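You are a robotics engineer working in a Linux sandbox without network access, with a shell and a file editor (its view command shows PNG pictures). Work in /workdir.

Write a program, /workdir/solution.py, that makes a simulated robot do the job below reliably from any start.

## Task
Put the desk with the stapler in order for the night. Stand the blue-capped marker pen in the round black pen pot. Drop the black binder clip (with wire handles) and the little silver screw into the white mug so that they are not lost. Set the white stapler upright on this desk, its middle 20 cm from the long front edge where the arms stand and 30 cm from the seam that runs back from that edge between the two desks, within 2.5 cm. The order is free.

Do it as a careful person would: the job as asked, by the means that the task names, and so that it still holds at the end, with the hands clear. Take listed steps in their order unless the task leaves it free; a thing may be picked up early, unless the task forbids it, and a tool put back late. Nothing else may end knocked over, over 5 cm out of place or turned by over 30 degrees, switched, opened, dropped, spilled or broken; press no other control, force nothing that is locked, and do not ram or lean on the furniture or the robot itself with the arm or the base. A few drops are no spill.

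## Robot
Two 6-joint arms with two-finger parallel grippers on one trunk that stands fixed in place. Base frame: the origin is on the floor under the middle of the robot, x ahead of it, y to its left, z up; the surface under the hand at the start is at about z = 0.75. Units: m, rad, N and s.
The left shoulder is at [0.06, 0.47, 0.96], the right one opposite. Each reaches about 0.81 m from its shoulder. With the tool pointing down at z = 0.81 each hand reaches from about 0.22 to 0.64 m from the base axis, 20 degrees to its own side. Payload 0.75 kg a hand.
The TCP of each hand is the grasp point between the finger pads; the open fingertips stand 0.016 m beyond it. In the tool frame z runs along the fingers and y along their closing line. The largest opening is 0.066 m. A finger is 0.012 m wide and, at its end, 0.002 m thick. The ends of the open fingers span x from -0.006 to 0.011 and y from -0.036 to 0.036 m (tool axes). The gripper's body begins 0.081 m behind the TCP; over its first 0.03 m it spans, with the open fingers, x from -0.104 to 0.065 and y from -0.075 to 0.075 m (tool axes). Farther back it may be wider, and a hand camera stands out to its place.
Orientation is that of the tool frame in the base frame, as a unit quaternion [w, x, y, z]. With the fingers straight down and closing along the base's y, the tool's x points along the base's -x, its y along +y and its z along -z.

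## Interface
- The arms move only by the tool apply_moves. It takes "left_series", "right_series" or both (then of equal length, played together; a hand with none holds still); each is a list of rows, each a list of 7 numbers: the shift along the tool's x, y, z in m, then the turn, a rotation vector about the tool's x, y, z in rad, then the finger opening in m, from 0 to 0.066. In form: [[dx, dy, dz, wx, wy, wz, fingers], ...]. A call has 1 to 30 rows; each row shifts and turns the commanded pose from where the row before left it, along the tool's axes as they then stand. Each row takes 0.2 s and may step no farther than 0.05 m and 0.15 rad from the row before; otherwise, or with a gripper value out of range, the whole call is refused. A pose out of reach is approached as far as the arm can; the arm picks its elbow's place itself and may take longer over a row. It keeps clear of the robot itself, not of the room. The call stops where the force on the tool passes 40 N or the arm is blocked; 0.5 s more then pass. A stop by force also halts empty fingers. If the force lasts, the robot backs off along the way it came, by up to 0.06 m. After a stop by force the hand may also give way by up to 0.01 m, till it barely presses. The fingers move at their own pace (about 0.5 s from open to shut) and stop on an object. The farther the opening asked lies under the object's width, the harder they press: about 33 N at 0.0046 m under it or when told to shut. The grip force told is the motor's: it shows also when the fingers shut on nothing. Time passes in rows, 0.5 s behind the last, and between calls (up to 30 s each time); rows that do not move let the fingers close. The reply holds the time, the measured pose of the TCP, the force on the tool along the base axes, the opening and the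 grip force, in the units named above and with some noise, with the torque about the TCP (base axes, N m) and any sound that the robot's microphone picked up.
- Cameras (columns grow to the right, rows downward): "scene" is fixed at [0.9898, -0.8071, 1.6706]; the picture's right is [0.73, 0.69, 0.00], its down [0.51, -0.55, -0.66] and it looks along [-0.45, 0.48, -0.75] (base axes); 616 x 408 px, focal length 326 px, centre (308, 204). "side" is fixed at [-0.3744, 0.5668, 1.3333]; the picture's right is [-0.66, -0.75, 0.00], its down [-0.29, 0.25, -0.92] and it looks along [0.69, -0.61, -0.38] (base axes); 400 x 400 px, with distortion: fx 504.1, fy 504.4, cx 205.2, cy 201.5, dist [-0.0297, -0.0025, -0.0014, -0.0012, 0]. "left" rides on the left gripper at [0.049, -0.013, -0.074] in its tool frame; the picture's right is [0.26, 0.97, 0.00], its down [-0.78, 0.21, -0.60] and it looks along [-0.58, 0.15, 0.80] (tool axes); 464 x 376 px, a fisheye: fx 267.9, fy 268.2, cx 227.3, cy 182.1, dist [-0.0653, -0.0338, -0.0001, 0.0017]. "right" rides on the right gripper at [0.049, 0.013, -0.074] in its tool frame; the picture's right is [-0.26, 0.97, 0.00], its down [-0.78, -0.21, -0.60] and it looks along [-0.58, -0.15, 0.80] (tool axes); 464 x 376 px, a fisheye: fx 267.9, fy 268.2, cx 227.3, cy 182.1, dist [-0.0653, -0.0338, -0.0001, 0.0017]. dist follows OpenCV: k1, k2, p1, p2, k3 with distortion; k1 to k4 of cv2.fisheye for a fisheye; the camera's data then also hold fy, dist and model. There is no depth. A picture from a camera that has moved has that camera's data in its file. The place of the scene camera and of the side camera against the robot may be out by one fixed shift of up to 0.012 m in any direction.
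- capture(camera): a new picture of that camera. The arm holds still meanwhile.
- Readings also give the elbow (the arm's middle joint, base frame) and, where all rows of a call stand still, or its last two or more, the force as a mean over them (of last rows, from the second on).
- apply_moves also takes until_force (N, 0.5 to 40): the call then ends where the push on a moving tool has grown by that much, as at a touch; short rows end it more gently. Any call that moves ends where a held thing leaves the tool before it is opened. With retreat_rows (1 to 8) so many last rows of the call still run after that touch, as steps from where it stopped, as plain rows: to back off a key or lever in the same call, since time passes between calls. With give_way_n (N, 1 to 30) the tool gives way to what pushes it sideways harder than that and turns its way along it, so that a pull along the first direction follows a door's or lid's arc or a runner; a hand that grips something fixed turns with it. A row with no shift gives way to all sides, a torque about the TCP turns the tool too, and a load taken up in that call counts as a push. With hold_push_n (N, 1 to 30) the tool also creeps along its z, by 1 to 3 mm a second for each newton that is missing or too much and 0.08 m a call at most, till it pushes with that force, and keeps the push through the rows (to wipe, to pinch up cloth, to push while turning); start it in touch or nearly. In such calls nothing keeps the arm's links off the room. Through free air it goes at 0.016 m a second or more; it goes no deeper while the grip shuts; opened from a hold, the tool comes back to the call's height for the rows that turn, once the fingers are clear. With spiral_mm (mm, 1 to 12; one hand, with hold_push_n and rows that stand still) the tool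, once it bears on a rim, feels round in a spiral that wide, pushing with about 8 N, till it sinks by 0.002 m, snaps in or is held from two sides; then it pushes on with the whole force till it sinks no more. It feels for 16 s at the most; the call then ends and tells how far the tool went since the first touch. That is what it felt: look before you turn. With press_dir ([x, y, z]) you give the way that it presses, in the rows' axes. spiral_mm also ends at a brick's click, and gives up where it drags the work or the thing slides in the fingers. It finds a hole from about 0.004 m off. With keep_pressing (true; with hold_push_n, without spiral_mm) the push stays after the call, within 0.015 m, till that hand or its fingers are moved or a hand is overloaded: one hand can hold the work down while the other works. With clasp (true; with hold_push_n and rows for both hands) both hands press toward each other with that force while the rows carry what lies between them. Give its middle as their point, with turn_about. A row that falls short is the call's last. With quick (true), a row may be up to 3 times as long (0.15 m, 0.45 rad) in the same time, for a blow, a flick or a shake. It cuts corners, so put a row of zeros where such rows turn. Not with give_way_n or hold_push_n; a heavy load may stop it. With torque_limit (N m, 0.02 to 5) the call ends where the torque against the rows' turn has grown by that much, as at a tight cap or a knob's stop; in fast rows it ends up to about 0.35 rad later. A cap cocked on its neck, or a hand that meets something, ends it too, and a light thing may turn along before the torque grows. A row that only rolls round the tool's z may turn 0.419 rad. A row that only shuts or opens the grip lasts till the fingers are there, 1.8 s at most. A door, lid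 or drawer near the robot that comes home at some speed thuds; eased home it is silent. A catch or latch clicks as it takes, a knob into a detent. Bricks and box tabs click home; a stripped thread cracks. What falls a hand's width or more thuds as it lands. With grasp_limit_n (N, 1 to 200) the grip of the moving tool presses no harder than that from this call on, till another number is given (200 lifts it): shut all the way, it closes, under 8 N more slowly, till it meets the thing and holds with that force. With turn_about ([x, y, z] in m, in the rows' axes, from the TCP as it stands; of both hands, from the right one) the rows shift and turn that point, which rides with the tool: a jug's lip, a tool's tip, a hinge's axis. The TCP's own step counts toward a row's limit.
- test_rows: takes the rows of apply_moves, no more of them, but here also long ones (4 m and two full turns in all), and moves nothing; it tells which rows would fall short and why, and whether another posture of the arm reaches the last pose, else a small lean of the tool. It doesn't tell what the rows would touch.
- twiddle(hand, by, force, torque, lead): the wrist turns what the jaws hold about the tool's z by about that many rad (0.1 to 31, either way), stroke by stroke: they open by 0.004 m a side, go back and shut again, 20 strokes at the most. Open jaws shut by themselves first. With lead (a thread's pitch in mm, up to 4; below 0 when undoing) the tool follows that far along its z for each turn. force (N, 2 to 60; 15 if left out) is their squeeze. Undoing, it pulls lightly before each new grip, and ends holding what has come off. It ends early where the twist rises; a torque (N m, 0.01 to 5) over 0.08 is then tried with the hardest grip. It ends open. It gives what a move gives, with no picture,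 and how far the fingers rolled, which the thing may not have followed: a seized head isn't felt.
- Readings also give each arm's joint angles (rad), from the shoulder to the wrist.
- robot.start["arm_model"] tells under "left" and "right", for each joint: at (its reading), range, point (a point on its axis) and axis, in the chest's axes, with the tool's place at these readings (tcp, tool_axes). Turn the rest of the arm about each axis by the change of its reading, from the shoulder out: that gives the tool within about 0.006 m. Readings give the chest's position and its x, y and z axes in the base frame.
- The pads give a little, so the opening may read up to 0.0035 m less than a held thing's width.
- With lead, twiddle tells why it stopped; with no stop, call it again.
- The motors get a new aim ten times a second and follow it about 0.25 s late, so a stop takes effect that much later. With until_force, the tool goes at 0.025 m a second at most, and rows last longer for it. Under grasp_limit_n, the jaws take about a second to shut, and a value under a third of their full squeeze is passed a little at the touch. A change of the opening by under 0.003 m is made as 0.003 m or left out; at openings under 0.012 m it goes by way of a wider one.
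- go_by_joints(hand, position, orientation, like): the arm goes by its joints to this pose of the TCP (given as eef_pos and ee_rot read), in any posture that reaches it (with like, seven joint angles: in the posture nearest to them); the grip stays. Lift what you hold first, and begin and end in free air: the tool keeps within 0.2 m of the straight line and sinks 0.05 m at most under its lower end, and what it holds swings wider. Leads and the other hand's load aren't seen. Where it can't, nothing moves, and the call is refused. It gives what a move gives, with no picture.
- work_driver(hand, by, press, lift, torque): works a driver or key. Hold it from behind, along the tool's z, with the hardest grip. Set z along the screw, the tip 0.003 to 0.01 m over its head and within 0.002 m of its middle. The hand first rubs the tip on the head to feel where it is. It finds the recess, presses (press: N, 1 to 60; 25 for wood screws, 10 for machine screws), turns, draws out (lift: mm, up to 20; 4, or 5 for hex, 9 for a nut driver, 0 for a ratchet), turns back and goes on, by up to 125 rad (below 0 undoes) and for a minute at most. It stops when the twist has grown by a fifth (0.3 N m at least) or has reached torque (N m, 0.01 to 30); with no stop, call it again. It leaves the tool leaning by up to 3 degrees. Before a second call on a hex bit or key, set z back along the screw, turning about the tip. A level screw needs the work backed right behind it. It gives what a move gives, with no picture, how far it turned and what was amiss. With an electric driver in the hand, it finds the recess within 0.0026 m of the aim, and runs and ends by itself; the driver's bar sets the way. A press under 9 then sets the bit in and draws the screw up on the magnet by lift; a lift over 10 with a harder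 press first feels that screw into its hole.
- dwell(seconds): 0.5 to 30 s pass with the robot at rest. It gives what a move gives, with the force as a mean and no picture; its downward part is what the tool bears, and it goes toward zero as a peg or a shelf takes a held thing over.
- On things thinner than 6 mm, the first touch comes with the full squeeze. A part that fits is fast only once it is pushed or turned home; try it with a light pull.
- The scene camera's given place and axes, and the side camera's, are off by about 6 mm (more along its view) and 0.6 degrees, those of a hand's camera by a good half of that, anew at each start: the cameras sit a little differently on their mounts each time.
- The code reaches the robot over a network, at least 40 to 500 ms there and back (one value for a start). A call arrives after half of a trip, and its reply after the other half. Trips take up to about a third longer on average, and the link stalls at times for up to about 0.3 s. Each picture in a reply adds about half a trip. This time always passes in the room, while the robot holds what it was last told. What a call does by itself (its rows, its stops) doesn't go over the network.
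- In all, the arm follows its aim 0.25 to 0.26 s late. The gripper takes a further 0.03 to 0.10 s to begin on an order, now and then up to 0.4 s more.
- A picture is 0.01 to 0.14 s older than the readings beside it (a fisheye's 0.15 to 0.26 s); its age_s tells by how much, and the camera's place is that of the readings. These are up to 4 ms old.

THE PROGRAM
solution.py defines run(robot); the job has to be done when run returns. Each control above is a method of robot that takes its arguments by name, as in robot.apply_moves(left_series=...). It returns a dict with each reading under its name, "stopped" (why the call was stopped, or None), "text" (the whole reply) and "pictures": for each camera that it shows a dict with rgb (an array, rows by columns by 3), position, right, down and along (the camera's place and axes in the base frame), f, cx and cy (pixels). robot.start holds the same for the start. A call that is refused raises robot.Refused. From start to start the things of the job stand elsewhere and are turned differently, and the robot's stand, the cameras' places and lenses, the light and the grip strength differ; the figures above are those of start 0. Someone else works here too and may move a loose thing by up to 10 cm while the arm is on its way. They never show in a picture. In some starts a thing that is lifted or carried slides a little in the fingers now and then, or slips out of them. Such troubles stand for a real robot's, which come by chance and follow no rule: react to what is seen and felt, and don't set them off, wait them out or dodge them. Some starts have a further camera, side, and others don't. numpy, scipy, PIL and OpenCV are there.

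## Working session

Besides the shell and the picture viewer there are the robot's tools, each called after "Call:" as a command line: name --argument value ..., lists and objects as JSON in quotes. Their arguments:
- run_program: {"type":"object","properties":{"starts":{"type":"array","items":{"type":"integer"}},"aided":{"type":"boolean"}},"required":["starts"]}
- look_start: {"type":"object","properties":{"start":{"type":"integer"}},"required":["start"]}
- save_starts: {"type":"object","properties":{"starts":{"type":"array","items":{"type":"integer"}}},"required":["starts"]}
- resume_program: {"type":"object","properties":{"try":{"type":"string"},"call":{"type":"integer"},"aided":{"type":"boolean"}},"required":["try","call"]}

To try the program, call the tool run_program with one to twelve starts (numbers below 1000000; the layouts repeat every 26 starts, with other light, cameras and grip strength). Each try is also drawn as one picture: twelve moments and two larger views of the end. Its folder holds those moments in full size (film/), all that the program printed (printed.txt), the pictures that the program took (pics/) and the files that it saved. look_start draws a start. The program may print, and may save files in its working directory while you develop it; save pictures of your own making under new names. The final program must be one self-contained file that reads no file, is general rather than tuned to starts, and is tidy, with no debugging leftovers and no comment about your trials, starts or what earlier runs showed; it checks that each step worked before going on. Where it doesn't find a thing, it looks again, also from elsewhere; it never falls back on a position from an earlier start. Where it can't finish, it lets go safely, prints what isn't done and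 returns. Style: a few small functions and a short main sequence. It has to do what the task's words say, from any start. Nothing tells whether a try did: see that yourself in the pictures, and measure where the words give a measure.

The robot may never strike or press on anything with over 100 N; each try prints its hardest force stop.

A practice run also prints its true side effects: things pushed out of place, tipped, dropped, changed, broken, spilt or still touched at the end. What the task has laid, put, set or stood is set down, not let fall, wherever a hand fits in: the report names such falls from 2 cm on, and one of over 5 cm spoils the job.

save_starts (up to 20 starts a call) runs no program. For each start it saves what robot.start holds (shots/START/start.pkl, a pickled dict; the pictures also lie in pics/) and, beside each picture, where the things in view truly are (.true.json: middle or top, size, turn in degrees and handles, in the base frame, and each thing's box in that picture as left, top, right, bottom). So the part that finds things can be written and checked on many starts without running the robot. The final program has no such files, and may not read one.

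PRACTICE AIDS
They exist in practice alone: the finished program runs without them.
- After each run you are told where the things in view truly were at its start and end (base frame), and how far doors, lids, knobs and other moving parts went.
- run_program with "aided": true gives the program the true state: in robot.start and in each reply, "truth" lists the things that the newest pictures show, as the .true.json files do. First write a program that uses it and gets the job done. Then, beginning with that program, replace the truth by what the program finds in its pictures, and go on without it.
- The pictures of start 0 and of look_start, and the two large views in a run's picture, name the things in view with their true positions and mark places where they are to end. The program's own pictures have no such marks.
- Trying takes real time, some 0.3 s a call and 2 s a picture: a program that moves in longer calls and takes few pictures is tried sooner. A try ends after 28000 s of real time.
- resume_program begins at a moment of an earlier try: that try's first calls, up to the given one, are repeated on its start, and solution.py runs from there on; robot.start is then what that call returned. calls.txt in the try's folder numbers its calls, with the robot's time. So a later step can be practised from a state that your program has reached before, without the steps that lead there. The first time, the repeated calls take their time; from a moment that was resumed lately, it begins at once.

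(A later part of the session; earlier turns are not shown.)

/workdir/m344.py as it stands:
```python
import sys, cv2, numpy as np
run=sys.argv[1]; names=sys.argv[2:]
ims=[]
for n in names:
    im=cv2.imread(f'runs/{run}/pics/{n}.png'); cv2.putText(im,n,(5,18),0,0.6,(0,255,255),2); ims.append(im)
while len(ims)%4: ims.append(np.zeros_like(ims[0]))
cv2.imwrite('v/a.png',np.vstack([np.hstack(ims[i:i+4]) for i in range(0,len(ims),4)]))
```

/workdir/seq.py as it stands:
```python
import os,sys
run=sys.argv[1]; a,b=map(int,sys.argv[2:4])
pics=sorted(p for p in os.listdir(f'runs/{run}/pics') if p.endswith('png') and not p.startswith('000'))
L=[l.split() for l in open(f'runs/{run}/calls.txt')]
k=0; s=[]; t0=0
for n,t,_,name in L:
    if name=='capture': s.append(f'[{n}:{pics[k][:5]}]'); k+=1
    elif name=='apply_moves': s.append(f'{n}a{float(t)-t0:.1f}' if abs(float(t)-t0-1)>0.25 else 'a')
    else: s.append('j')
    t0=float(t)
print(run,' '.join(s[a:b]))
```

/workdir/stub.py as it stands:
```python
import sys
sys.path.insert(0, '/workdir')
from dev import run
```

Call:
run_program --starts '[370,371,346,347,348,349,350,351]'

```text
start 370: the program ran to its end; ended at 454 s after 387 calls; force stops 0; side effects: none; picture: runs/055_start370/film.png
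truly, at the start (base frame, m): marker pen middle [0.276, -0.1, 0.759], turned -10.0 degrees; pen pot middle [0.446, -0.231, 0.799], turned -78.0 degrees; furniture screw middle [0.196, 0.377, 0.756], turned -132.0 degrees; mug middle [0.442, 0.328, 0.797], turned 119.0 degrees; binder clip middle [0.395, 0.094, 0.758], turned 155.0 degrees; stapler middle [0.572, 0.135, 0.763], turned -81.0 degrees; front right desk top [0.39, -0.15, 0.75], turned -90.0 degrees; stapler arm middle [0.572, 0.134, 0.792], turned to 0.0 degrees (shut 0.0, open 7.0); phone stand cradle middle [0.658, 0.062, 0.787], turned to 0.0 degrees (shut 0.0, open 50.0); phone stand middle [0.654, 0.059, 0.76], turned -81.0 degrees; camera ball head middle [0.644, 0.161, 0.767], turned -90.0 degrees; ball head camera plate middle [0.667, 0.142, 0.767], turned to -0.0 degrees (shut 0.0, open 120.0); ball head thumb screw middle [0.646, 0.189, 0.768], turned to 0.0 degrees (shut 0.0, open 180.0)
truly, at the end (base frame, m): marker pen middle [0.445, -0.23, 0.822], turned -45.0 degrees; pen pot middle [0.446, -0.231, 0.799], turned -78.0 degrees; furniture screw middle [0.447, 0.288, 0.761], turned -106.0 degrees; mug middle [0.442, 0.328, 0.797], turned 119.0 degrees; binder clip middle [0.456, 0.307, 0.771], turned 157.0 degrees; stapler middle [0.304, 0.151, 0.763], turned -150.0 degrees; front right desk top [0.39, -0.15, 0.75], turned -90.0 degrees
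truly, parts that move: stapler arm turns from 0 (shut) to 7 (open) degrees: 0 at the start, 0 to 0 on the way, 0 at the end; phone stand cradle turns from 0 (shut) to 50 (open) degrees: 0 at the start, 0 to 0 on the way, 0 at the end; ball head camera plate turns from 0 (shut) to 120 (open) degrees: -0 at the start, -0 to -0 on the way, -0 at the end; ball head thumb screw turns from 0 (shut) to 180 (open) degrees: 0 at the start, 0 to 0 on the way, 0 at the end; clamp jaw slides from 0 (shut) to 32 (open) mm: -0 at the start, -0 to -0 on the way, -0 at the end; staple magazine turns from 0 (shut) to 6 (open) degrees: -0 at the start, -0 to -0 on the way, -0 at the end
the stapler is not where it was

start 371: the program ran to its end; ended at 417 s after 323 calls; force stops 0; side effects: none; picture: runs/055_start371/film.png
truly, at the start (base frame, m): marker pen middle [0.34, -0.039, 0.759], turned -101.0 degrees; pen pot middle [0.607, -0.022, 0.799], turned 107.0 degrees; furniture screw middle [0.237, 0.395, 0.756], turned 32.0 degrees; mug middle [0.378, 0.379, 0.797], turned 11.0 degrees; binder clip middle [0.463, 0.176, 0.758], turned -157.0 degrees; stapler middle [0.617, 0.193, 0.763], turned -81.0 degrees; front right desk top [0.44, -0.1, 0.75], turned -90.0 degrees; stapler arm middle [0.617, 0.192, 0.792], turned to 0.0 degrees (shut 0.0, open 7.0)
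truly, at the end (base frame, m): marker pen middle [0.61, -0.018, 0.821], turned 62.0 degrees; pen pot middle [0.607, -0.022, 0.799], turned 107.0 degrees; furniture screw middle [0.37, 0.349, 0.761], turned -57.0 degrees; mug middle [0.378, 0.379, 0.797], turned 11.0 degrees; binder clip middle [0.366, 0.374, 0.765], turned -135.0 degrees; stapler middle [0.349, 0.201, 0.763], turned -150.0 degrees; front right desk top [0.44, -0.1, 0.75], turned -90.0 degrees; stapler arm middle [0.348, 0.2, 0.792], turned to 0.0 degrees (shut 0.0, open 7.0)
truly, parts that move: stapler arm turns from 0 (shut) to 7 (open) degrees: 0 at the start, -0.1 to 0.3 on the way, 0 at the end; staple magazine turns from 0 (shut) to 6 (open) degrees: -0 at the start, -0 to 1.6 on the way, -0 at the end; ball head thumb screw turns from 0 (shut) to 180 (open) degrees: 0 at the start, 0 to 0 on the way, 0 at the end; phone stand cradle turns from 0 (shut) to 50 (open) degrees: 0 at the start, 0 to 0 on the way, 0 at the end; ball head camera plate turns from 0 (shut) to 120 (open) degrees: -0 at the start, -0 to -0 on the way, -0 at the end; clamp jaw slides from 0 (shut) to 32 (open) mm: -0 at the start, -0 to -0 on the way, -0 at the end

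start 346: the program ran to its end; ended at 492 s after 402 calls; force stops 0; side effects: none; picture: runs/055_start346/film.png
truly, at the start (base frame, m): marker pen middle [0.354, -0.006, 0.759], turned -15.0 degrees; pen pot middle [0.48, -0.154, 0.799], turned 59.0 degrees; furniture screw middle [0.279, 0.17, 0.756], turned -12.0 degrees; mug middle [0.395, 0.284, 0.797], turned -84.0 degrees; binder clip middle [0.557, 0.075, 0.758], turned -161.0 degrees; stapler middle [0.636, 0.126, 0.763], turned -81.0 degrees; front right desk top [0.44, -0.15, 0.75], turned -90.0 degrees; stapler arm middle [0.636, 0.124, 0.792], turned to 0.0 degrees (shut 0.0, open 7.0); staple magazine middle [0.636, 0.127, 0.771], turned to -0.0 degrees (shut 0.0, open 6.0); camera ball head middle [0.694, 0.161, 0.767], turned -90.0 degrees
truly, at the end (base frame, m): marker pen middle [0.482, -0.153, 0.822], turned 26.0 degrees; pen pot middle [0.48, -0.154, 0.799], turned 59.0 degrees; furniture screw middle [0.411, 0.3, 0.761], turned 128.0 degrees; mug middle [0.395, 0.284, 0.797], turned -84.0 degrees; binder clip middle [0.393, 0.303, 0.765], turned -155.0 degrees; stapler middle [0.356, 0.15, 0.763], turned 149.0 degrees; front right desk top [0.44, -0.15, 0.75], turned -90.0 degrees
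truly, parts that move: stapler arm turns from 0 (shut) to 7 (open) degrees: 0 at the start, 0 to 0 on the way, 0 at the end; staple magazine turns from 0 (shut) to 6 (open) degrees: -0 at the start, -0 to -0 on the way, -0 at the end; ball head thumb screw turns from 0 (shut) to 180 (open) degrees: 0 at the start, 0 to 0 on the way, 0 at the end; phone stand cradle turns from 0 (shut) to 50 (open) degrees: 0 at the start, 0 to 0 on the way, 0 at the end; ball head camera plate turns from 0 (shut) to 120 (open) degrees: -0 at the start, -0 to 0.1 on the way, 0 at the end; clamp jaw slides from 0 (shut) to 32 (open) mm: -0 at the start, -0 to -0 on the way, -0 at the end
the fingers came down on something

start 347: the program ran to its end; ended at 427 s after 348 calls; force stops 0; side effects: none; picture: runs/055_start347/film.png
truly, at the start (base frame, m): marker pen middle [0.36, -0.138, 0.759], turned -86.0 degrees; pen pot middle [0.557, -0.024, 0.799], turned -68.0 degrees; furniture screw middle [0.404, 0.309, 0.756], turned 61.0 degrees; mug middle [0.543, 0.41, 0.797], turned 163.0 degrees; binder clip middle [0.46, -0.02, 0.758], turned 95.0 degrees; stapler middle [0.672, 0.11, 0.763], turned -81.0 degrees; front right desk top [0.49, -0.15, 0.75], turned -90.0 degrees; stapler arm middle [0.672, 0.109, 0.792], turned to 0.0 degrees (shut 0.0, open 7.0); staple magazine middle [0.671, 0.112, 0.771], turned to -0.0 degrees (shut 0.0, open 6.0)
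truly, at the end (base frame, m): marker pen middle [0.563, -0.024, 0.821], turned 15.0 degrees; pen pot middle [0.557, -0.024, 0.799], turned -68.0 degrees; furniture screw middle [0.559, 0.398, 0.761], turned -113.0 degrees; mug middle [0.543, 0.411, 0.797], turned 164.0 degrees; binder clip middle [0.551, 0.401, 0.78], turned -175.0 degrees; stapler middle [0.401, 0.148, 0.763], turned -149.0 degrees; front right desk top [0.49, -0.15, 0.75], turned -90.0 degrees
truly, parts that move: stapler arm turns from 0 (shut) to 7 (open) degrees: 0 at the start, 0 to 0 on the way, 0 at the end; staple magazine turns from 0 (shut) to 6 (open) degrees: -0 at the start, -0 to -0 on the way, -0 at the end; ball head thumb screw turns from 0 (shut) to 180 (open) degrees: 0 at the start, 0 to 0 on the way, 0 at the end; ball head camera plate turns from 0 (shut) to 120 (open) degrees: -0 at the start, -0 to -0 on the way, -0 at the end; phone stand cradle turns from 0 (shut) to 50 (open) degrees: 0 at the start, 0 to 0 on the way, 0 at the end; clamp jaw slides from 0 (shut) to 32 (open) mm: -0 at the start, -0 to -0 on the way, -0 at the end

start 348: the program ran to its end; ended at 453 s after 379 calls; force stops 0; side effects: none; picture: runs/055_start348/film.png
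truly, at the start (base frame, m): marker pen middle [0.244, 0.085, 0.759], turned 108.0 degrees; pen pot middle [0.355, -0.097, 0.799], turned -71.0 degrees; furniture screw middle [0.355, 0.335, 0.756], turned -67.0 degrees; mug middle [0.451, 0.238, 0.797], turned 171.0 degrees; binder clip middle [0.554, 0.082, 0.758], turned 103.0 degrees; stapler middle [0.57, 0.238, 0.763], turned -81.0 degrees; front right desk top [0.39, -0.15, 0.75], turned -90.0 degrees; stapler arm middle [0.57, 0.237, 0.792], turned to 0.0 degrees (shut 0.0, open 7.0); ball head thumb screw middle [0.646, 0.189, 0.768], turned to 0.0 degrees (shut 0.0, open 180.0); camera ball head middle [0.644, 0.161, 0.767], turned -90.0 degrees
truly, at the end (base frame, m): marker pen middle [0.352, -0.099, 0.822], turned 88.0 degrees; pen pot middle [0.355, -0.097, 0.799], turned -71.0 degrees; furniture screw middle [0.495, 0.237, 0.761], turned -113.0 degrees; mug middle [0.451, 0.238, 0.797], turned 171.0 degrees; binder clip middle [0.474, 0.238, 0.773], turned 4.0 degrees; stapler middle [0.295, 0.151, 0.763], turned 165.0 degrees; front right desk top [0.39, -0.15, 0.75], turned -90.0 degrees
truly, parts that move: stapler arm turns from 0 (shut) to 7 (open) degrees: 0 at the start, 0 to 0 on the way, 0 at the end; ball head thumb screw turns from 0 (shut) to 180 (open) degrees: 0 at the start, 0 to 0 on the way, 0 at the end; ball head camera plate turns from 0 (shut) to 120 (open) degrees: -0 at the start, -0 to -0 on the way, -0 at the end; phone stand cradle turns from 0 (shut) to 50 (open) degrees: 0 at the start, 0 to 0 on the way, 0 at the end; clamp jaw slides from 0 (shut) to 32 (open) mm: -0 at the start, -0 to -0 on the way, -0 at the end; staple magazine turns from 0 (shut) to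 6 (open) degrees: -0 at the start, -0 to -0 on the way, -0 at the end
the pen is not where it was

start 349: the program ran to its end; ended at 684 s after 390 calls; force stops 3, the hardest at 45 N; side effects: none; picture: runs/055_start349/film.png
truly, at the start (base frame, m): marker pen middle [0.261, -0.133, 0.759], turned -44.0 degrees; pen pot middle [0.644, -0.059, 0.799], turned 114.0 degrees; furniture screw middle [0.241, 0.392, 0.756], turned -69.0 degrees; mug middle [0.509, 0.261, 0.797], turned 63.0 degrees; binder clip middle [0.462, 0.062, 0.758], turned -119.0 degrees; stapler middle [0.624, 0.157, 0.763], turned -81.0 degrees; front right desk top [0.44, -0.15, 0.75], turned -90.0 degrees
truly, at the end (base frame, m): marker pen middle [0.647, -0.056, 0.822], turned -172.0 degrees; pen pot middle [0.644, -0.059, 0.799], turned 114.0 degrees; furniture screw middle [0.5, 0.216, 0.761], turned -44.0 degrees; mug middle [0.509, 0.261, 0.797], turned 63.0 degrees; binder clip middle [0.502, 0.23, 0.782], turned -39.0 degrees; stapler middle [0.343, 0.15, 0.763], turned -180.0 degrees; front right desk top [0.44, -0.15, 0.75], turned -90.0 degrees
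truly, parts that move: stapler arm turns from 0 (shut) to 7 (open) degrees: 0 at the start, 0 to 0 on the way, 0 at the end; staple magazine turns from 0 (shut) to 6 (open) degrees: -0 at the start, -0 to -0 on the way, -0 at the end; ball head thumb screw turns from 0 (shut) to 180 (open) degrees: 0 at the start, 0 to 0 on the way, 0 at the end; phone stand cradle turns from 0 (shut) to 50 (open) degrees: 0 at the start, 0 to 0 on the way, 0 at the end; ball head camera plate turns from 0 (shut) to 120 (open) degrees: -0 at the start, -0 to -0 on the way, -0 at the end; clamp jaw slides from 0 (shut) to 32 (open) mm: -0 at the start, -0 to -0 on the way, -0 at the end
the pen is not where it was

start 350: the program ran to its end; ended at 557 s after 384 calls; force stops 0; side effects: none; picture: runs/055_start350/film.png
truly, at the start (base frame, m): marker pen middle [0.227, 0.06, 0.759], turned -107.0 degrees; pen pot middle [0.482, -0.15, 0.799], turned -21.0 degrees; furniture screw middle [0.425, 0.183, 0.756], turned -53.0 degrees; mug middle [0.523, 0.402, 0.797], turned 120.0 degrees; binder clip middle [0.453, 0.098, 0.758], turned -71.0 degrees; stapler middle [0.624, 0.073, 0.763], turned -81.0 degrees; front right desk top [0.44, -0.15, 0.75], turned -90.0 degrees; stapler arm middle [0.624, 0.072, 0.792], turned to 0.0 degrees (shut 0.0, open 7.0); ball head thumb screw middle [0.696, 0.189, 0.768], turned to 0.0 degrees (shut 0.0, open 180.0); camera ball head middle [0.694, 0.161, 0.767], turned -90.0 degrees; ball head camera plate middle [0.717, 0.142, 0.767], turned to -0.0 degrees (shut 0.0, open 120.0); phone stand cradle middle [0.708, 0.062, 0.787], turned to 0.0 degrees (shut 0.0, open 50.0)
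truly, at the end (base frame, m): marker pen middle [0.484, -0.157, 0.822], turned -70.0 degrees; pen pot middle [0.482, -0.15, 0.799], turned -21.0 degrees; furniture screw middle [0.552, 0.389, 0.763], turned -161.0 degrees; mug middle [0.523, 0.402, 0.797], turned 120.0 degrees; binder clip middle [0.532, 0.39, 0.765], turned -44.0 degrees; stapler middle [0.348, 0.149, 0.763], turned -150.0 degrees; front right desk top [0.44, -0.15, 0.75], turned -90.0 degrees
truly, parts that move: stapler arm turns from 0 (shut) to 7 (open) degrees: 0 at the start, 0 to 0 on the way, 0 at the end; ball head thumb screw turns from 0 (shut) to 180 (open) degrees: 0 at the start, 0 to 0 on the way, 0 at the end; ball head camera plate turns from 0 (shut) to 120 (open) degrees: -0 at the start, -0 to -0 on the way, -0 at the end; phone stand cradle turns from 0 (shut) to 50 (open) degrees: 0 at the start, 0 to 0 on the way, 0 at the end; staple magazine turns from 0 (shut) to 6 (open) degrees: -0 at the start, -0 to -0 on the way, -0 at the end; clamp jaw slides from 0 (shut) to 32 (open) mm: -0 at the start, -0 to -0 on the way, -0 at the end
the stapler is not where it was

start 351: the program ran to its end; ended at 469 s after 404 calls; force stops 0; side effects: none; picture: runs/055_start351/film.png
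truly, at the start (base frame, m): marker pen middle [0.274, -0.118, 0.759], turned -137.0 degrees; pen pot middle [0.443, -0.15, 0.799], turned 102.0 degrees; furniture screw middle [0.386, 0.254, 0.756], turned 153.0 degrees; mug middle [0.638, 0.274, 0.797], turned -33.0 degrees; binder clip middle [0.487, -0.058, 0.758], turned 92.0 degrees; stapler middle [0.675, 0.124, 0.763], turned -81.0 degrees; front right desk top [0.49, -0.2, 0.75], turned -90.0 degrees
truly, at the end (base frame, m): marker pen middle [0.442, -0.146, 0.822], turned 17.0 degrees; pen pot middle [0.443, -0.15, 0.799], turned 102.0 degrees; mug middle [0.638, 0.275, 0.797], turned -32.0 degrees; binder clip middle [0.627, 0.286, 0.766], turned -102.0 degrees; stapler middle [0.393, 0.097, 0.763], turned -135.0 degrees; front right desk top [0.49, -0.2, 0.75], turned -90.0 degrees
truly, parts that move: stapler arm turns from 0 (shut) to 7 (open) degrees: 0 at the start, 0 to 0 on the way, 0 at the end; staple magazine turns from 0 (shut) to 6 (open) degrees: -0 at the start, -0 to -0 on the way, -0 at the end; ball head thumb screw turns from 0 (shut) to 180 (open) degrees: 0 at the start, 0 to 0 on the way, 0 at the end; ball head camera plate turns from 0 (shut) to 120 (open) degrees: -0 at the start, -0 to -0 on the way, -0 at the end; clamp jaw slides from 0 (shut) to 32 (open) mm: -0 at the start, -0 to -0 on the way, -0 at the end; phone stand cradle turns from 0 (shut) to 50 (open) degrees: 0 at the start, 0 to 0 on the way, 0 at the end
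```

```bash
cd /workdir && cat sheet2.py | head -30; python sheet2.py 055_start351 0.622 0.285 || python sheet2.py runs/055_start351 0.622 0.285
```

```text
import sys,glob,cv2,numpy as np,json
# the pictures of a run that look down into the mug: sheet2.py run x y [run x y ...]
rows=[]
a=sys.argv[1:]
for run,x,y in zip(a[::3],a[1::3],a[2::3]):
    ims=[]
    for p in sorted(glob.glob(f'runs/{run}/pics/*.png')):
        if not('left' in p or 'right' in p): continue
        j=json.load(open(p[:-3]+'json')); d=np.array([float(x),float(y),0.76])-j['position']
        if np.hypot(*d[:2])>0.06 or not 0.22<-d[2]<0.31: continue
        r=np.array([j['right'],j['down'],j['along']])@d; th=np.arctan2(np.hypot(*r[:2]),r[2]); u=(r[:2]/np.hypot(*r[:2])*th*j['f']+[j['cx'],j['cy']])
        im=cv2.resize(cv2.getRectSubPix(cv2.imread(p),(150,150),tuple(map(float,u))),(375,375),interpolation=cv2.INTER_CUBIC)
        im=(255*(im/255.)**0.6).astype(np.uint8)
        cv2.putText(im,run+' '+p.split('/')[-1][:-4],(5,18),0,0.55,(0,255,255),2); ims.append(im)
    ims=ims[-5:]
    while len(ims)<5: ims.append(np.zeros((375,375,3),np.uint8))
    rows.append(np.hstack(ims))
cv2.imwrite('v/a.png',np.vstack(rows))
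```

View /workdir/v/a.png

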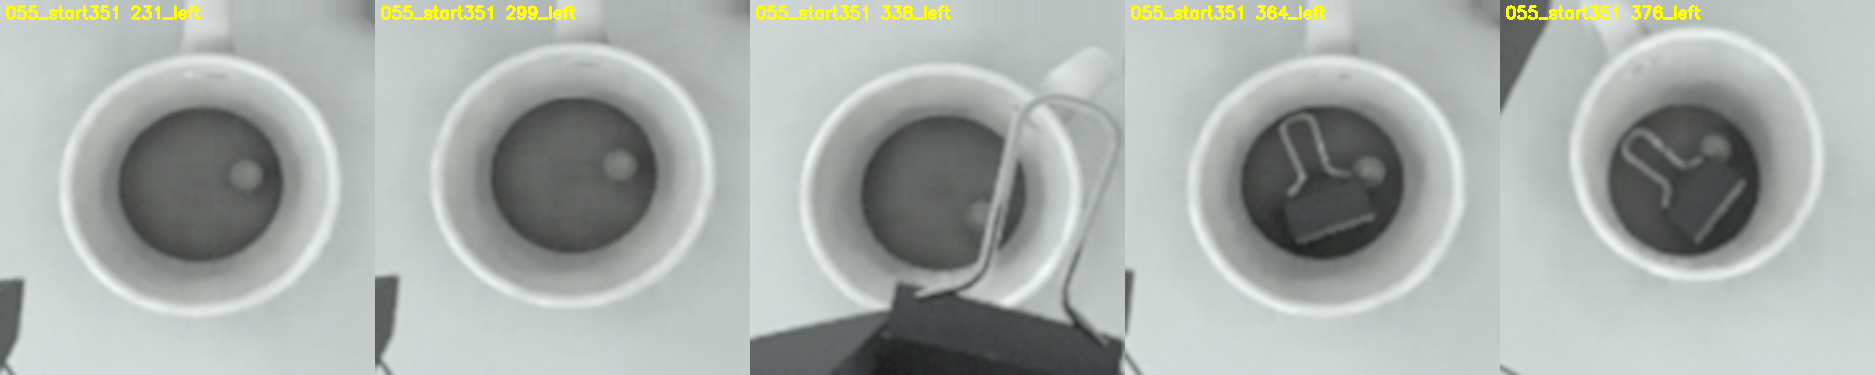

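Call:
run_program --starts '[352,353,354,355,356,357,358,359]'

```text
start 352: the program ran to its end; ended at 1103 s after 759 calls; force stops 25, the hardest at 50 N; side effects: none; picture: runs/056_start352/film.png
truly, at the start (base frame, m): marker pen middle [0.288, -0.04, 0.759], turned 149.0 degrees; pen pot middle [0.637, -0.041, 0.799], turned 166.0 degrees; furniture screw middle [0.337, 0.093, 0.756], turned -28.0 degrees; mug middle [0.547, 0.254, 0.797], turned -7.0 degrees; binder clip middle [0.59, 0.154, 0.758], turned -125.0 degrees; stapler middle [0.666, 0.103, 0.763], turned -81.0 degrees; front right desk top [0.49, -0.2, 0.75], turned -90.0 degrees; stapler arm middle [0.666, 0.102, 0.792], turned to 0.0 degrees (shut 0.0, open 7.0)
truly, at the end (base frame, m): marker pen middle [0.641, -0.035, 0.822], turned 11.0 degrees; pen pot middle [0.637, -0.041, 0.799], turned 166.0 degrees; furniture screw middle [0.545, 0.252, 0.761], turned -168.0 degrees; mug middle [0.547, 0.254, 0.797], turned -7.0 degrees; binder clip middle [0.524, 0.252, 0.782], turned -59.0 degrees; stapler middle [0.401, 0.097, 0.763], turned -105.0 degrees; front right desk top [0.49, -0.2, 0.75], turned -90.0 degrees
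truly, parts that move: stapler arm turns from 0 (shut) to 7 (open) degrees: 0 at the start, 0 to 0 on the way, 0 at the end; staple magazine turns from 0 (shut) to 6 (open) degrees: -0 at the start, -0 to -0 on the way, -0 at the end; ball head thumb screw turns from 0 (shut) to 180 (open) degrees: 0 at the start, 0 to 0 on the way, 0 at the end; ball head camera plate turns from 0 (shut) to 120 (open) degrees: -0 at the start, -0 to 0.3 on the way, 0.3 at the end; clamp jaw slides from 0 (shut) to 32 (open) mm: -0 at the start, -0 to -0 on the way, -0 at the end; phone stand cradle turns from 0 (shut) to 50 (open) degrees: 0 at the start, 0 to 0 on the way, 0 at the end
the left arm was stopped: stopped (left hand): the force on the tool passed its limit at 40 N (the readings are from after the stop); the commanded pose is now the measured one
the stapler is not in the fingers (opening 0.000 m)
the fingers came down on something
the stapler is not where it was
no way to take the stapler

start 353: the program ran to its end; ended at 673 s after 501 calls; force stops 0; side effects: none; picture: runs/056_start353/film.png
truly, at the start (base frame, m): marker pen middle [0.397, 0.076, 0.759], turned 100.0 degrees; pen pot middle [0.542, -0.146, 0.799], turned -150.0 degrees; furniture screw middle [0.383, 0.254, 0.756], turned -111.0 degrees; mug middle [0.362, 0.387, 0.797], turned -137.0 degrees; binder clip middle [0.524, 0.201, 0.758], turned -79.0 degrees; stapler middle [0.621, 0.129, 0.763], turned -81.0 degrees; front right desk top [0.44, -0.1, 0.75], turned -90.0 degrees; stapler arm middle [0.621, 0.128, 0.792], turned to 0.0 degrees (shut 0.0, open 7.0); staple magazine middle [0.62, 0.131, 0.771], turned to -0.0 degrees (shut 0.0, open 6.0)
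truly, at the end (base frame, m): marker pen middle [0.546, -0.142, 0.822], turned -61.0 degrees; pen pot middle [0.542, -0.146, 0.799], turned -150.0 degrees; furniture screw middle [0.378, 0.373, 0.762], turned 100.0 degrees; mug middle [0.362, 0.387, 0.797], turned -136.0 degrees; binder clip middle [0.378, 0.399, 0.765], turned -70.0 degrees; stapler middle [0.346, 0.197, 0.763], turned -151.0 degrees; front right desk top [0.44, -0.1, 0.75], turned -90.0 degrees; stapler arm middle [0.345, 0.196, 0.792], turned to 0.0 degrees (shut 0.0, open 7.0)
truly, parts that move: stapler arm turns from 0 (shut) to 7 (open) degrees: 0 at the start, 0 to 0 on the way, 0 at the end; staple magazine turns from 0 (shut) to 6 (open) degrees: -0 at the start, -0 to -0 on the way, -0 at the end; ball head thumb screw turns from 0 (shut) to 180 (open) degrees: 0 at the start, 0 to 0 on the way, 0 at the end; phone stand cradle turns from 0 (shut) to 50 (open) degrees: 0 at the start, 0 to 0 on the way, 0 at the end; ball head camera plate turns from 0 (shut) to 120 (open) degrees: -0 at the start, -0 to -0 on the way, -0 at the end; clamp jaw slides from 0 (shut) to 32 (open) mm: -0 at the start, -0 to -0 on the way, -0 at the end
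the clip is not where it was
the stapler is not where it was
the stapler is not where it was

start 354: the program ran to its end; ended at 679 s after 451 calls; force stops 0; side effects: none; picture: runs/056_start354/film.png
truly, at the start (base frame, m): marker pen middle [0.283, -0.051, 0.759], turned 44.0 degrees; pen pot middle [0.48, -0.257, 0.799], turned -51.0 degrees; furniture screw middle [0.223, 0.201, 0.756], turned -73.0 degrees; mug middle [0.382, 0.258, 0.797], turned -146.0 degrees; binder clip middle [0.461, 0.122, 0.758], turned 104.0 degrees; stapler middle [0.569, 0.056, 0.763], turned -81.0 degrees; front right desk top [0.39, -0.2, 0.75], turned -90.0 degrees; stapler arm middle [0.569, 0.055, 0.792], turned to 0.0 degrees (shut 0.0, open 7.0); staple magazine middle [0.568, 0.058, 0.771], turned to -0.0 degrees (shut 0.0, open 6.0); phone stand cradle middle [0.658, 0.012, 0.787], turned to 0.0 degrees (shut 0.0, open 50.0); phone stand middle [0.654, 0.009, 0.76], turned -81.0 degrees; camera ball head middle [0.644, 0.111, 0.767], turned -90.0 degrees
truly, at the end (base frame, m): marker pen middle [0.482, -0.259, 0.822], turned -2.0 degrees; pen pot middle [0.48, -0.257, 0.799], turned -51.0 degrees; furniture screw middle [0.421, 0.276, 0.761], turned -174.0 degrees; mug middle [0.382, 0.258, 0.797], turned -146.0 degrees; binder clip middle [0.39, 0.273, 0.782], turned 99.0 degrees; stapler middle [0.299, 0.099, 0.763], turned -165.0 degrees; front right desk top [0.39, -0.2, 0.75], turned -90.0 degrees
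truly, parts that move: stapler arm turns from 0 (shut) to 7 (open) degrees: 0 at the start, 0 to 0.6 on the way, 0 at the end; staple magazine turns from 0 (shut) to 6 (open) degrees: -0 at the start, -0 to 6.5 on the way, -0 at the end; phone stand cradle turns from 0 (shut) to 50 (open) degrees: 0 at the start, 0 to 0 on the way, 0 at the end; ball head thumb screw turns from 0 (shut) to 180 (open) degrees: 0 at the start, 0 to 0 on the way, 0 at the end; ball head camera plate turns from 0 (shut) to 120 (open) degrees: -0 at the start, -0 to -0 on the way, -0 at the end; clamp jaw slides from 0 (shut) to 32 (open) mm: -0 at the start, -0 to -0 on the way, -0 at the end
the pen is not where it was
the fingers came down on something

start 355: the program ran to its end; ended at 395 s after 337 calls; force stops 0; side effects: none; picture: runs/056_start355/film.png
truly, at the start (base frame, m): marker pen middle [0.312, -0.193, 0.759], turned 6.0 degrees; pen pot middle [0.541, -0.066, 0.799], turned -58.0 degrees; furniture screw middle [0.315, 0.342, 0.756], turned -169.0 degrees; mug middle [0.47, 0.375, 0.797], turned 145.0 degrees; binder clip middle [0.387, 0.031, 0.758], turned -116.0 degrees; stapler middle [0.618, 0.22, 0.763], turned -81.0 degrees; front right desk top [0.44, -0.15, 0.75], turned -90.0 degrees; stapler arm middle [0.618, 0.219, 0.792], turned to 0.0 degrees (shut 0.0, open 7.0); phone stand cradle middle [0.708, 0.062, 0.787], turned to 0.0 degrees (shut 0.0, open 50.0)
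truly, at the end (base frame, m): marker pen middle [0.54, -0.063, 0.822], turned 22.0 degrees; pen pot middle [0.541, -0.066, 0.799], turned -58.0 degrees; furniture screw middle [0.543, 0.298, 0.761], turned 33.0 degrees; mug middle [0.52, 0.331, 0.797], turned 146.0 degrees; binder clip middle [0.528, 0.335, 0.782], turned -73.0 degrees; stapler middle [0.35, 0.153, 0.763], turned -105.0 degrees; front right desk top [0.44, -0.15, 0.75], turned -90.0 degrees
truly, parts that move: stapler arm turns from 0 (shut) to 7 (open) degrees: 0 at the start, 0 to 0 on the way, 0 at the end; phone stand cradle turns from 0 (shut) to 50 (open) degrees: 0 at the start, 0 to 0 on the way, 0 at the end; staple magazine turns from 0 (shut) to 6 (open) degrees: -0 at the start, -0 to -0 on the way, -0 at the end; ball head thumb screw turns from 0 (shut) to 180 (open) degrees: 0 at the start, 0 to 0 on the way, 0 at the end; ball head camera plate turns from 0 (shut) to 120 (open) degrees: -0 at the start, -0 to -0 on the way, -0 at the end; clamp jaw slides from 0 (shut) to 32 (open) mm: -0 at the start, -0 to -0 on the way, -0 at the end

start 356: the program ran to its end; ended at 514 s after 330 calls; force stops 0; side effects: none; picture: runs/056_start356/film.png
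truly, at the start (base frame, m): marker pen middle [0.254, -0.048, 0.759], turned 102.0 degrees; pen pot middle [0.389, -0.122, 0.799], turned 154.0 degrees; furniture screw middle [0.364, 0.423, 0.756], turned 165.0 degrees; mug middle [0.467, 0.457, 0.797], turned 154.0 degrees; binder clip middle [0.416, 0.16, 0.758], turned 126.0 degrees; stapler middle [0.57, 0.272, 0.763], turned -81.0 degrees; front right desk top [0.39, -0.1, 0.75], turned -90.0 degrees; stapler arm middle [0.57, 0.271, 0.792], turned to 0.0 degrees (shut 0.0, open 7.0)
truly, at the end (base frame, m): marker pen middle [0.391, -0.121, 0.822], turned -43.0 degrees; pen pot middle [0.389, -0.122, 0.799], turned 154.0 degrees; furniture screw middle [0.399, 0.497, 0.761], turned 124.0 degrees; mug middle [0.4, 0.526, 0.797], turned 153.0 degrees; binder clip middle [0.416, 0.511, 0.765], turned 179.0 degrees; stapler middle [0.3, 0.202, 0.763], turned -105.0 degrees; front right desk top [0.39, -0.1, 0.75], turned -90.0 degrees; stapler arm middle [0.3, 0.201, 0.792], turned to 0.0 degrees (shut 0.0, open 7.0)
truly, parts that move: stapler arm turns from 0 (shut) to 7 (open) degrees: 0 at the start, 0 to 0 on the way, 0 at the end; staple magazine turns from 0 (shut) to 6 (open) degrees: -0 at the start, -0 to -0 on the way, -0 at the end; ball head thumb screw turns from 0 (shut) to 180 (open) degrees: 0 at the start, 0 to 0 on the way, 0 at the end; phone stand cradle turns from 0 (shut) to 50 (open) degrees: 0 at the start, 0 to 0 on the way, 0 at the end; ball head camera plate turns from 0 (shut) to 120 (open) degrees: -0 at the start, -0 to -0 on the way, -0 at the end; clamp jaw slides from 0 (shut) to 32 (open) mm: -0 at the start, -0 to -0 on the way, -0 at the end

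start 357: the program ran to its end; ended at 452 s after 328 calls; force stops 0; side effects: none; picture: runs/056_start357/film.png
truly, at the start (base frame, m): marker pen middle [0.277, -0.043, 0.759], turned 59.0 degrees; pen pot middle [0.579, -0.029, 0.799], turned -25.0 degrees; furniture screw middle [0.246, 0.437, 0.756], turned -33.0 degrees; mug middle [0.395, 0.429, 0.797], turned -108.0 degrees; binder clip middle [0.385, 0.138, 0.758], turned 27.0 degrees; stapler middle [0.622, 0.191, 0.763], turned -81.0 degrees; front right desk top [0.44, -0.1, 0.75], turned -90.0 degrees
truly, at the end (base frame, m): marker pen middle [0.583, -0.033, 0.821], turned -16.0 degrees; pen pot middle [0.579, -0.029, 0.799], turned -25.0 degrees; furniture screw middle [0.382, 0.465, 0.761], turned 150.0 degrees; mug middle [0.395, 0.429, 0.797], turned -108.0 degrees; binder clip middle [0.397, 0.45, 0.765], turned 91.0 degrees; stapler middle [0.351, 0.201, 0.763], turned -150.0 degrees; front right desk top [0.44, -0.1, 0.75], turned -90.0 degrees; stapler arm middle [0.35, 0.2, 0.792], turned to 0.0 degrees (shut 0.0, open 7.0)
truly, parts that move: stapler arm turns from 0 (shut) to 7 (open) degrees: 0 at the start, 0 to 0 on the way, 0 at the end; staple magazine turns from 0 (shut) to 6 (open) degrees: -0 at the start, -0 to -0 on the way, -0 at the end; ball head thumb screw turns from 0 (shut) to 180 (open) degrees: 0 at the start, 0 to 0 on the way, 0 at the end; phone stand cradle turns from 0 (shut) to 50 (open) degrees: 0 at the start, 0 to 0 on the way, 0 at the end; ball head camera plate turns from 0 (shut) to 120 (open) degrees: -0 at the start, -0 to -0 on the way, 0 at the end; clamp jaw slides from 0 (shut) to 32 (open) mm: -0 at the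 start, -0 to -0 on the way, -0 at the end

start 358: the program ran to its end; ended at 508 s after 326 calls; force stops 0; side effects: none; picture: runs/056_start358/film.png
truly, at the start (base frame, m): marker pen middle [0.276, -0.123, 0.759], turned 144.0 degrees; pen pot middle [0.411, -0.238, 0.799], turned 29.0 degrees; furniture screw middle [0.283, 0.378, 0.756], turned 116.0 degrees; mug middle [0.433, 0.333, 0.797], turned 50.0 degrees; binder clip middle [0.428, 0.016, 0.758], turned -78.0 degrees; stapler middle [0.568, 0.093, 0.763], turned -81.0 degrees; front right desk top [0.39, -0.2, 0.75], turned -90.0 degrees; stapler arm middle [0.568, 0.092, 0.792], turned to 0.0 degrees (shut 0.0, open 7.0); staple magazine middle [0.567, 0.095, 0.771], turned to -0.0 degrees (shut 0.0, open 6.0); ball head thumb screw middle [0.646, 0.14, 0.768], turned to 0.0 degrees (shut 0.0, open 180.0); camera ball head middle [0.643, 0.111, 0.767], turned -90.0 degrees; ball head camera plate middle [0.667, 0.092, 0.767], turned to -0.0 degrees (shut 0.0, open 120.0); phone stand cradle middle [0.658, 0.012, 0.787], turned to 0.0 degrees (shut 0.0, open 50.0); phone stand middle [0.654, 0.009, 0.76], turned -81.0 degrees
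truly, at the end (base frame, m): marker pen middle [0.414, -0.234, 0.822], turned -35.0 degrees; pen pot middle [0.411, -0.238, 0.799], turned 29.0 degrees; furniture screw middle [0.404, 0.302, 0.761], turned -12.0 degrees; mug middle [0.433, 0.333, 0.797], turned 50.0 degrees; binder clip middle [0.414, 0.313, 0.782], turned -20.0 degrees; stapler middle [0.296, 0.096, 0.763], turned -149.0 degrees; front right desk top [0.39, -0.2, 0.75], turned -90.0 degrees
truly, parts that move: stapler arm turns from 0 (shut) to 7 (open) degrees: 0 at the start, 0 to 0 on the way, 0 at the end; staple magazine turns from 0 (shut) to 6 (open) degrees: -0 at the start, -0 to -0 on the way, -0 at the end; ball head thumb screw turns from 0 (shut) to 180 (open) degrees: 0 at the start, 0 to 0 on the way, 0 at the end; ball head camera plate turns from 0 (shut) to 120 (open) degrees: -0 at the start, -0 to -0 on the way, -0 at the end; phone stand cradle turns from 0 (shut) to 50 (open) degrees: 0 at the start, 0 to 0 on the way, 0 at the end; clamp jaw slides from 0 (shut) to 32 (open) mm: -0 at the start, -0 to -0 on the way, -0 at the end

start 359: the program ran to its end; ended at 372 s after 321 calls; force stops 0; side effects: none; picture: runs/056_start359/film.png
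truly, at the start (base frame, m): marker pen middle [0.264, -0.078, 0.759], turned 145.0 degrees; pen pot middle [0.508, 0.023, 0.799], turned -8.0 degrees; furniture screw middle [0.301, 0.302, 0.756], turned -158.0 degrees; mug middle [0.533, 0.421, 0.797], turned -166.0 degrees; binder clip middle [0.333, 0.13, 0.758], turned -163.0 degrees; stapler middle [0.619, 0.226, 0.763], turned -81.0 degrees; front right desk top [0.44, -0.1, 0.75], turned -90.0 degrees; stapler arm middle [0.619, 0.225, 0.792], turned to 0.0 degrees (shut 0.0, open 7.0)
truly, at the end (base frame, m): marker pen middle [0.509, 0.021, 0.821], turned 11.0 degrees; pen pot middle [0.508, 0.023, 0.799], turned -8.0 degrees; furniture screw middle [0.53, 0.416, 0.761], turned 173.0 degrees; mug middle [0.533, 0.421, 0.797], turned -166.0 degrees; binder clip middle [0.549, 0.422, 0.765], turned -174.0 degrees; stapler middle [0.352, 0.203, 0.763], turned -166.0 degrees; front right desk top [0.44, -0.1, 0.75], turned -90.0 degrees; stapler arm middle [0.351, 0.203, 0.792], turned to 0.0 degrees (shut 0.0, open 7.0)
truly, parts that move: stapler arm turns from 0 (shut) to 7 (open) degrees: 0 at the start, 0 to 0 on the way, 0 at the end; staple magazine turns from 0 (shut) to 6 (open) degrees: -0 at the start, -0 to -0 on the way, -0 at the end; ball head thumb screw turns from 0 (shut) to 180 (open) degrees: 0 at the start, 0 to 0 on the way, 0 at the end; phone stand cradle turns from 0 (shut) to 50 (open) degrees: 0 at the start, 0 to 0 on the way, 0 at the end; ball head camera plate turns from 0 (shut) to 120 (open) degrees: -0 at the start, -0 to -0 on the way, -0 at the end; clamp jaw slides from 0 (shut) to 32 (open) mm: -0 at the start, -0 to -0 on the way, -0 at the end
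```

```bash
cd /workdir && python seq.py 056_start354 290 451; python seq.py 056_start352 170 760
```

```text
056_start354 291a1.3 292a1.3 293a1.3 a a 296a1.3 a 298a1.3 a a 301a1.3 a a [304:340_l] 305a2.2 306a2.1 307a1.6 j j [310:346_l] j j [313:350_l] j [315:352_l] j j [318:355_l] j j j 322a1.7 [323:360_l] 324a1.3 325a1.3 a a 328a1.3 a 330a1.3 a a 333a1.3 [334:372_l] 335a1.8 a 337a1.3 a 339a1.3 340a1.3 a a 343a1.4 344a2.4 345a1.4 346a1.4 j j j [350:389_l] j [352:391_l] j [354:393_l] j [356:395_l] j [358:397_l] j [360:399_l] j j j [364:403_r] j [366:405_r] j [368:407_r] j [370:409_r] j [372:411_r] j [374:414_r] j j j j [379:419_l] j [381:422_l] j j [384:425_l] j j j j 389a1.6 [390:431_l] 391a1.4 a 393a1.3 394a1.5 a 396a1.3 397a1.4 a 399a1.3 a 401a1.4 a [403:444_l] 404a1.4 a a 407a1.4 a 409a1.3 a 411a1.3 a a a a a 417a1.4 a 419a1.3 a a a 423a1.3 a 425a1.3 a 427a1.7 428a1.6 429a4.4 430a4.1 a a a a 435a1.3 436a1.3 a 438a1.3 a 440a2.1 441a2.9 442a1.6 j j [445:488_l] j [447:490_l] j [449:492_l] j j
056_start352 j [172:200_l] j a a a a a a 180a1.3 a a a a a a a a a [190:219_l] 191a1.6 192a2.3 193a1.7 j [195:225_l] j [197:227_l] j j 200a1.7 [201:231_l] 202a1.3 a a a a a a a a a a a [214:245_l] a a a a a a a a a a a a a a a 230a1.5 231a1.5 j j j [235:268_l] j a a a a a a a a a a a a a [250:284_l] 251a1.7 252a2.0 253a1.5 j [255:289_l] j [257:291_l] j j j j [262:296_l] j j j j j [268:303_l] j j j j 273a1.5 [274:309_l] a a a a a a 281a1.4 282a1.3 a a a a [287:323_l] 288a1.3 a a a a a a a a a a a a a a 303a1.4 a a a a a a a 311a1.5 312a1.6 j j j j j j j j j a a a a 326a1.5 327a1.5 a 329a1.5 330a1.5 a 332a1.6 333a1.5 a 335a1.6 336a1.5 a 338a1.5 339a2.3 340a1.5 341a1.4 j j [344:383_l] j [346:386_l] j [348:388_l] j [350:390_l] j [352:392_l] j [354:394_l] j j j [358:398_r] j [360:400_r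] j [362:402_r] j [364:404_r] j [366:406_r] j [368:408_r] j j j j [373:414_l] j j j [377:418_l] j j [380:421_l] j j 383a1.5 [384:425_l] a a a a a a a a a a a [396:438_l] a a a a a a a a a a a a 409a1.3 a a 412a1.3 a a a a 417a1.4 418a1.3 a a a a a 424a2.0 a a a j j j j j j j j j j j j j a 442a1.5 443a2.3 444a1.7 445a1.3 j j [448:492_l] j [450:494_l] j [452:496_l] j [454:498_l] j [456:500_l] j [458:502_l] j j j [462:506_r] j [464:509_r] j [466:511_r] j [468:513_r] j [470:515_r] j [472:517_r] j j j j j [478:524_l] j j [481:527_l] j j j [485:531_l] j j [488:534_l] j [490:536_l] j [492:538_l] j [494:540_l] j [496:542_l] j [498:544_l] j j j [502:549_r] j [504:551_r] j [506:553_r] j [508:555_r] j [510:557_r] j [512:559_r] j j j j 517a1.5 [518:566_l] a a a a a a 525a1.3 a a a a [530:578_l] a 532a1.3 a a 535a1.4 a a a 539a1.3 a a a a a a 546a1.5 a 548a1.7 549a2.3 550a1.3 551a1.3 j j [554:603_l] j [556:605_l] j [558:607_l] j [560:609_l] j [562:611_l] j [564:613_l] j j j [568:617_r] j [570:619_r] j [572:621_r] j [574:623_r] j [576:625_r] j [578:627_r] j j j j [583:633_l] j j j [587:637_l] j j [590:640_l] j j 593a1.4 [594:644_l] a a a a a a a 602a1.3 a a a a 607a1.3 a a a [611:661_l] 612a1.6 613a2.4 614a1.3 615a1.3 j j [618:669_l] j [620:671_l] j [622:673_l] j [624:675_l] j [626:677_l] j [628:679_l] j j j [632:683_r] j [634:685_r] j [636:687_r] j [638:689_r] j [640:691_r] j [642:693_r] j j j [646:698_l] j [648:700_l] j j [651:703_l] 652a4.3 653a1.3 j [655:707_l] j [657:709_l] j [659:711_l] j [661:713_l] j [663:715_l] j [665:717_l] j j j [669:721_r] j [671:723_r] j [673:725_r] j [675:727_r] j [677:729_r] j [679:731_r] j j j j [684:737_l] j j j [688:741_l] j j [691:744_l] j j 694a1.6 [695:748_l] a a a a a a a a a a a [707:760_l] 708a1.3 a 710a1.3 a a a 714a1.3 a a a a a a a a a a a a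 a a a a a 732a1.5 a j j j j j j j j a a a a a a 748a1.5 749a2.4 750a1.5 j j [753:807_l] j [755:809_l] j j [758:812_l] j
```

View /workdir/runs/056_start352/film.png

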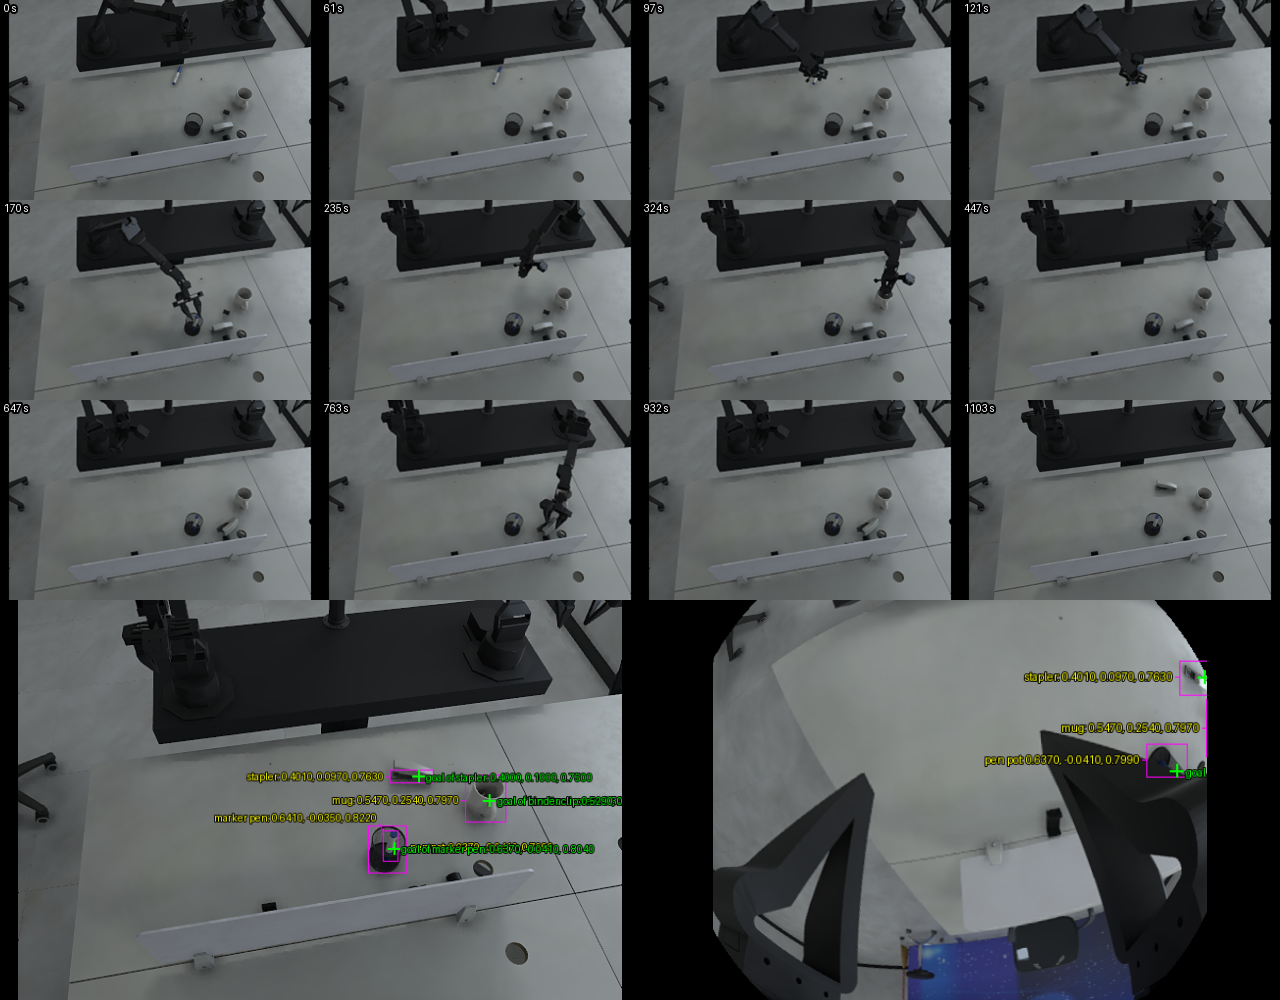

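```bash
cd /workdir && cp stub.py solution.py && python m344.py 056_start354 355_left 360_left 372_left 389_left 419_left 425_left 431_left 444_left
```

```text
(no output)
```

Call:
run_program --starts '[352]' --aided true

```text
start 352: the program ran to its end; ended at 455 s after 354 calls; force stops 13, the hardest at 40 N; side effects: none; picture: runs/057_start352/film.png
truly, at the start (base frame, m): marker pen middle [0.288, -0.04, 0.759], turned 149.0 degrees; pen pot middle [0.637, -0.041, 0.799], turned 166.0 degrees; furniture screw middle [0.337, 0.093, 0.756], turned -28.0 degrees; mug middle [0.547, 0.254, 0.797], turned -7.0 degrees; binder clip middle [0.59, 0.154, 0.758], turned -125.0 degrees; stapler middle [0.666, 0.103, 0.763], turned -81.0 degrees; front right desk top [0.49, -0.2, 0.75], turned -90.0 degrees; stapler arm middle [0.666, 0.102, 0.792], turned to 0.0 degrees (shut 0.0, open 7.0)
truly, at the end (base frame, m): marker pen middle [0.641, -0.038, 0.822], turned 44.0 degrees; pen pot middle [0.637, -0.041, 0.799], turned 166.0 degrees; furniture screw middle [0.521, 0.276, 0.763], turned 81.0 degrees; mug middle [0.547, 0.254, 0.797], turned -7.0 degrees; binder clip middle [0.535, 0.255, 0.765], turned -21.0 degrees; stapler middle [0.409, 0.106, 0.763], turned -135.0 degrees; front right desk top [0.49, -0.2, 0.75], turned -90.0 degrees
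truly, parts that move: stapler arm turns from 0 (shut) to 7 (open) degrees: 0 at the start, -0.2 to 0.4 on the way, 0 at the end; staple magazine turns from 0 (shut) to 6 (open) degrees: -0 at the start, -0 to 3.6 on the way, -0 at the end; ball head thumb screw turns from 0 (shut) to 180 (open) degrees: 0 at the start, 0 to 0 on the way, 0 at the end; ball head camera plate turns from 0 (shut) to 120 (open) degrees: -0 at the start, -0 to -0 on the way, -0 at the end; clamp jaw slides from 0 (shut) to 32 (open) mm: -0 at the start, -0 to -0 on the way, -0 at the end; phone stand cradle turns from 0 (shut) to 50 (open) degrees: 0 at the start, 0 to 0 on the way, 0 at the end
```

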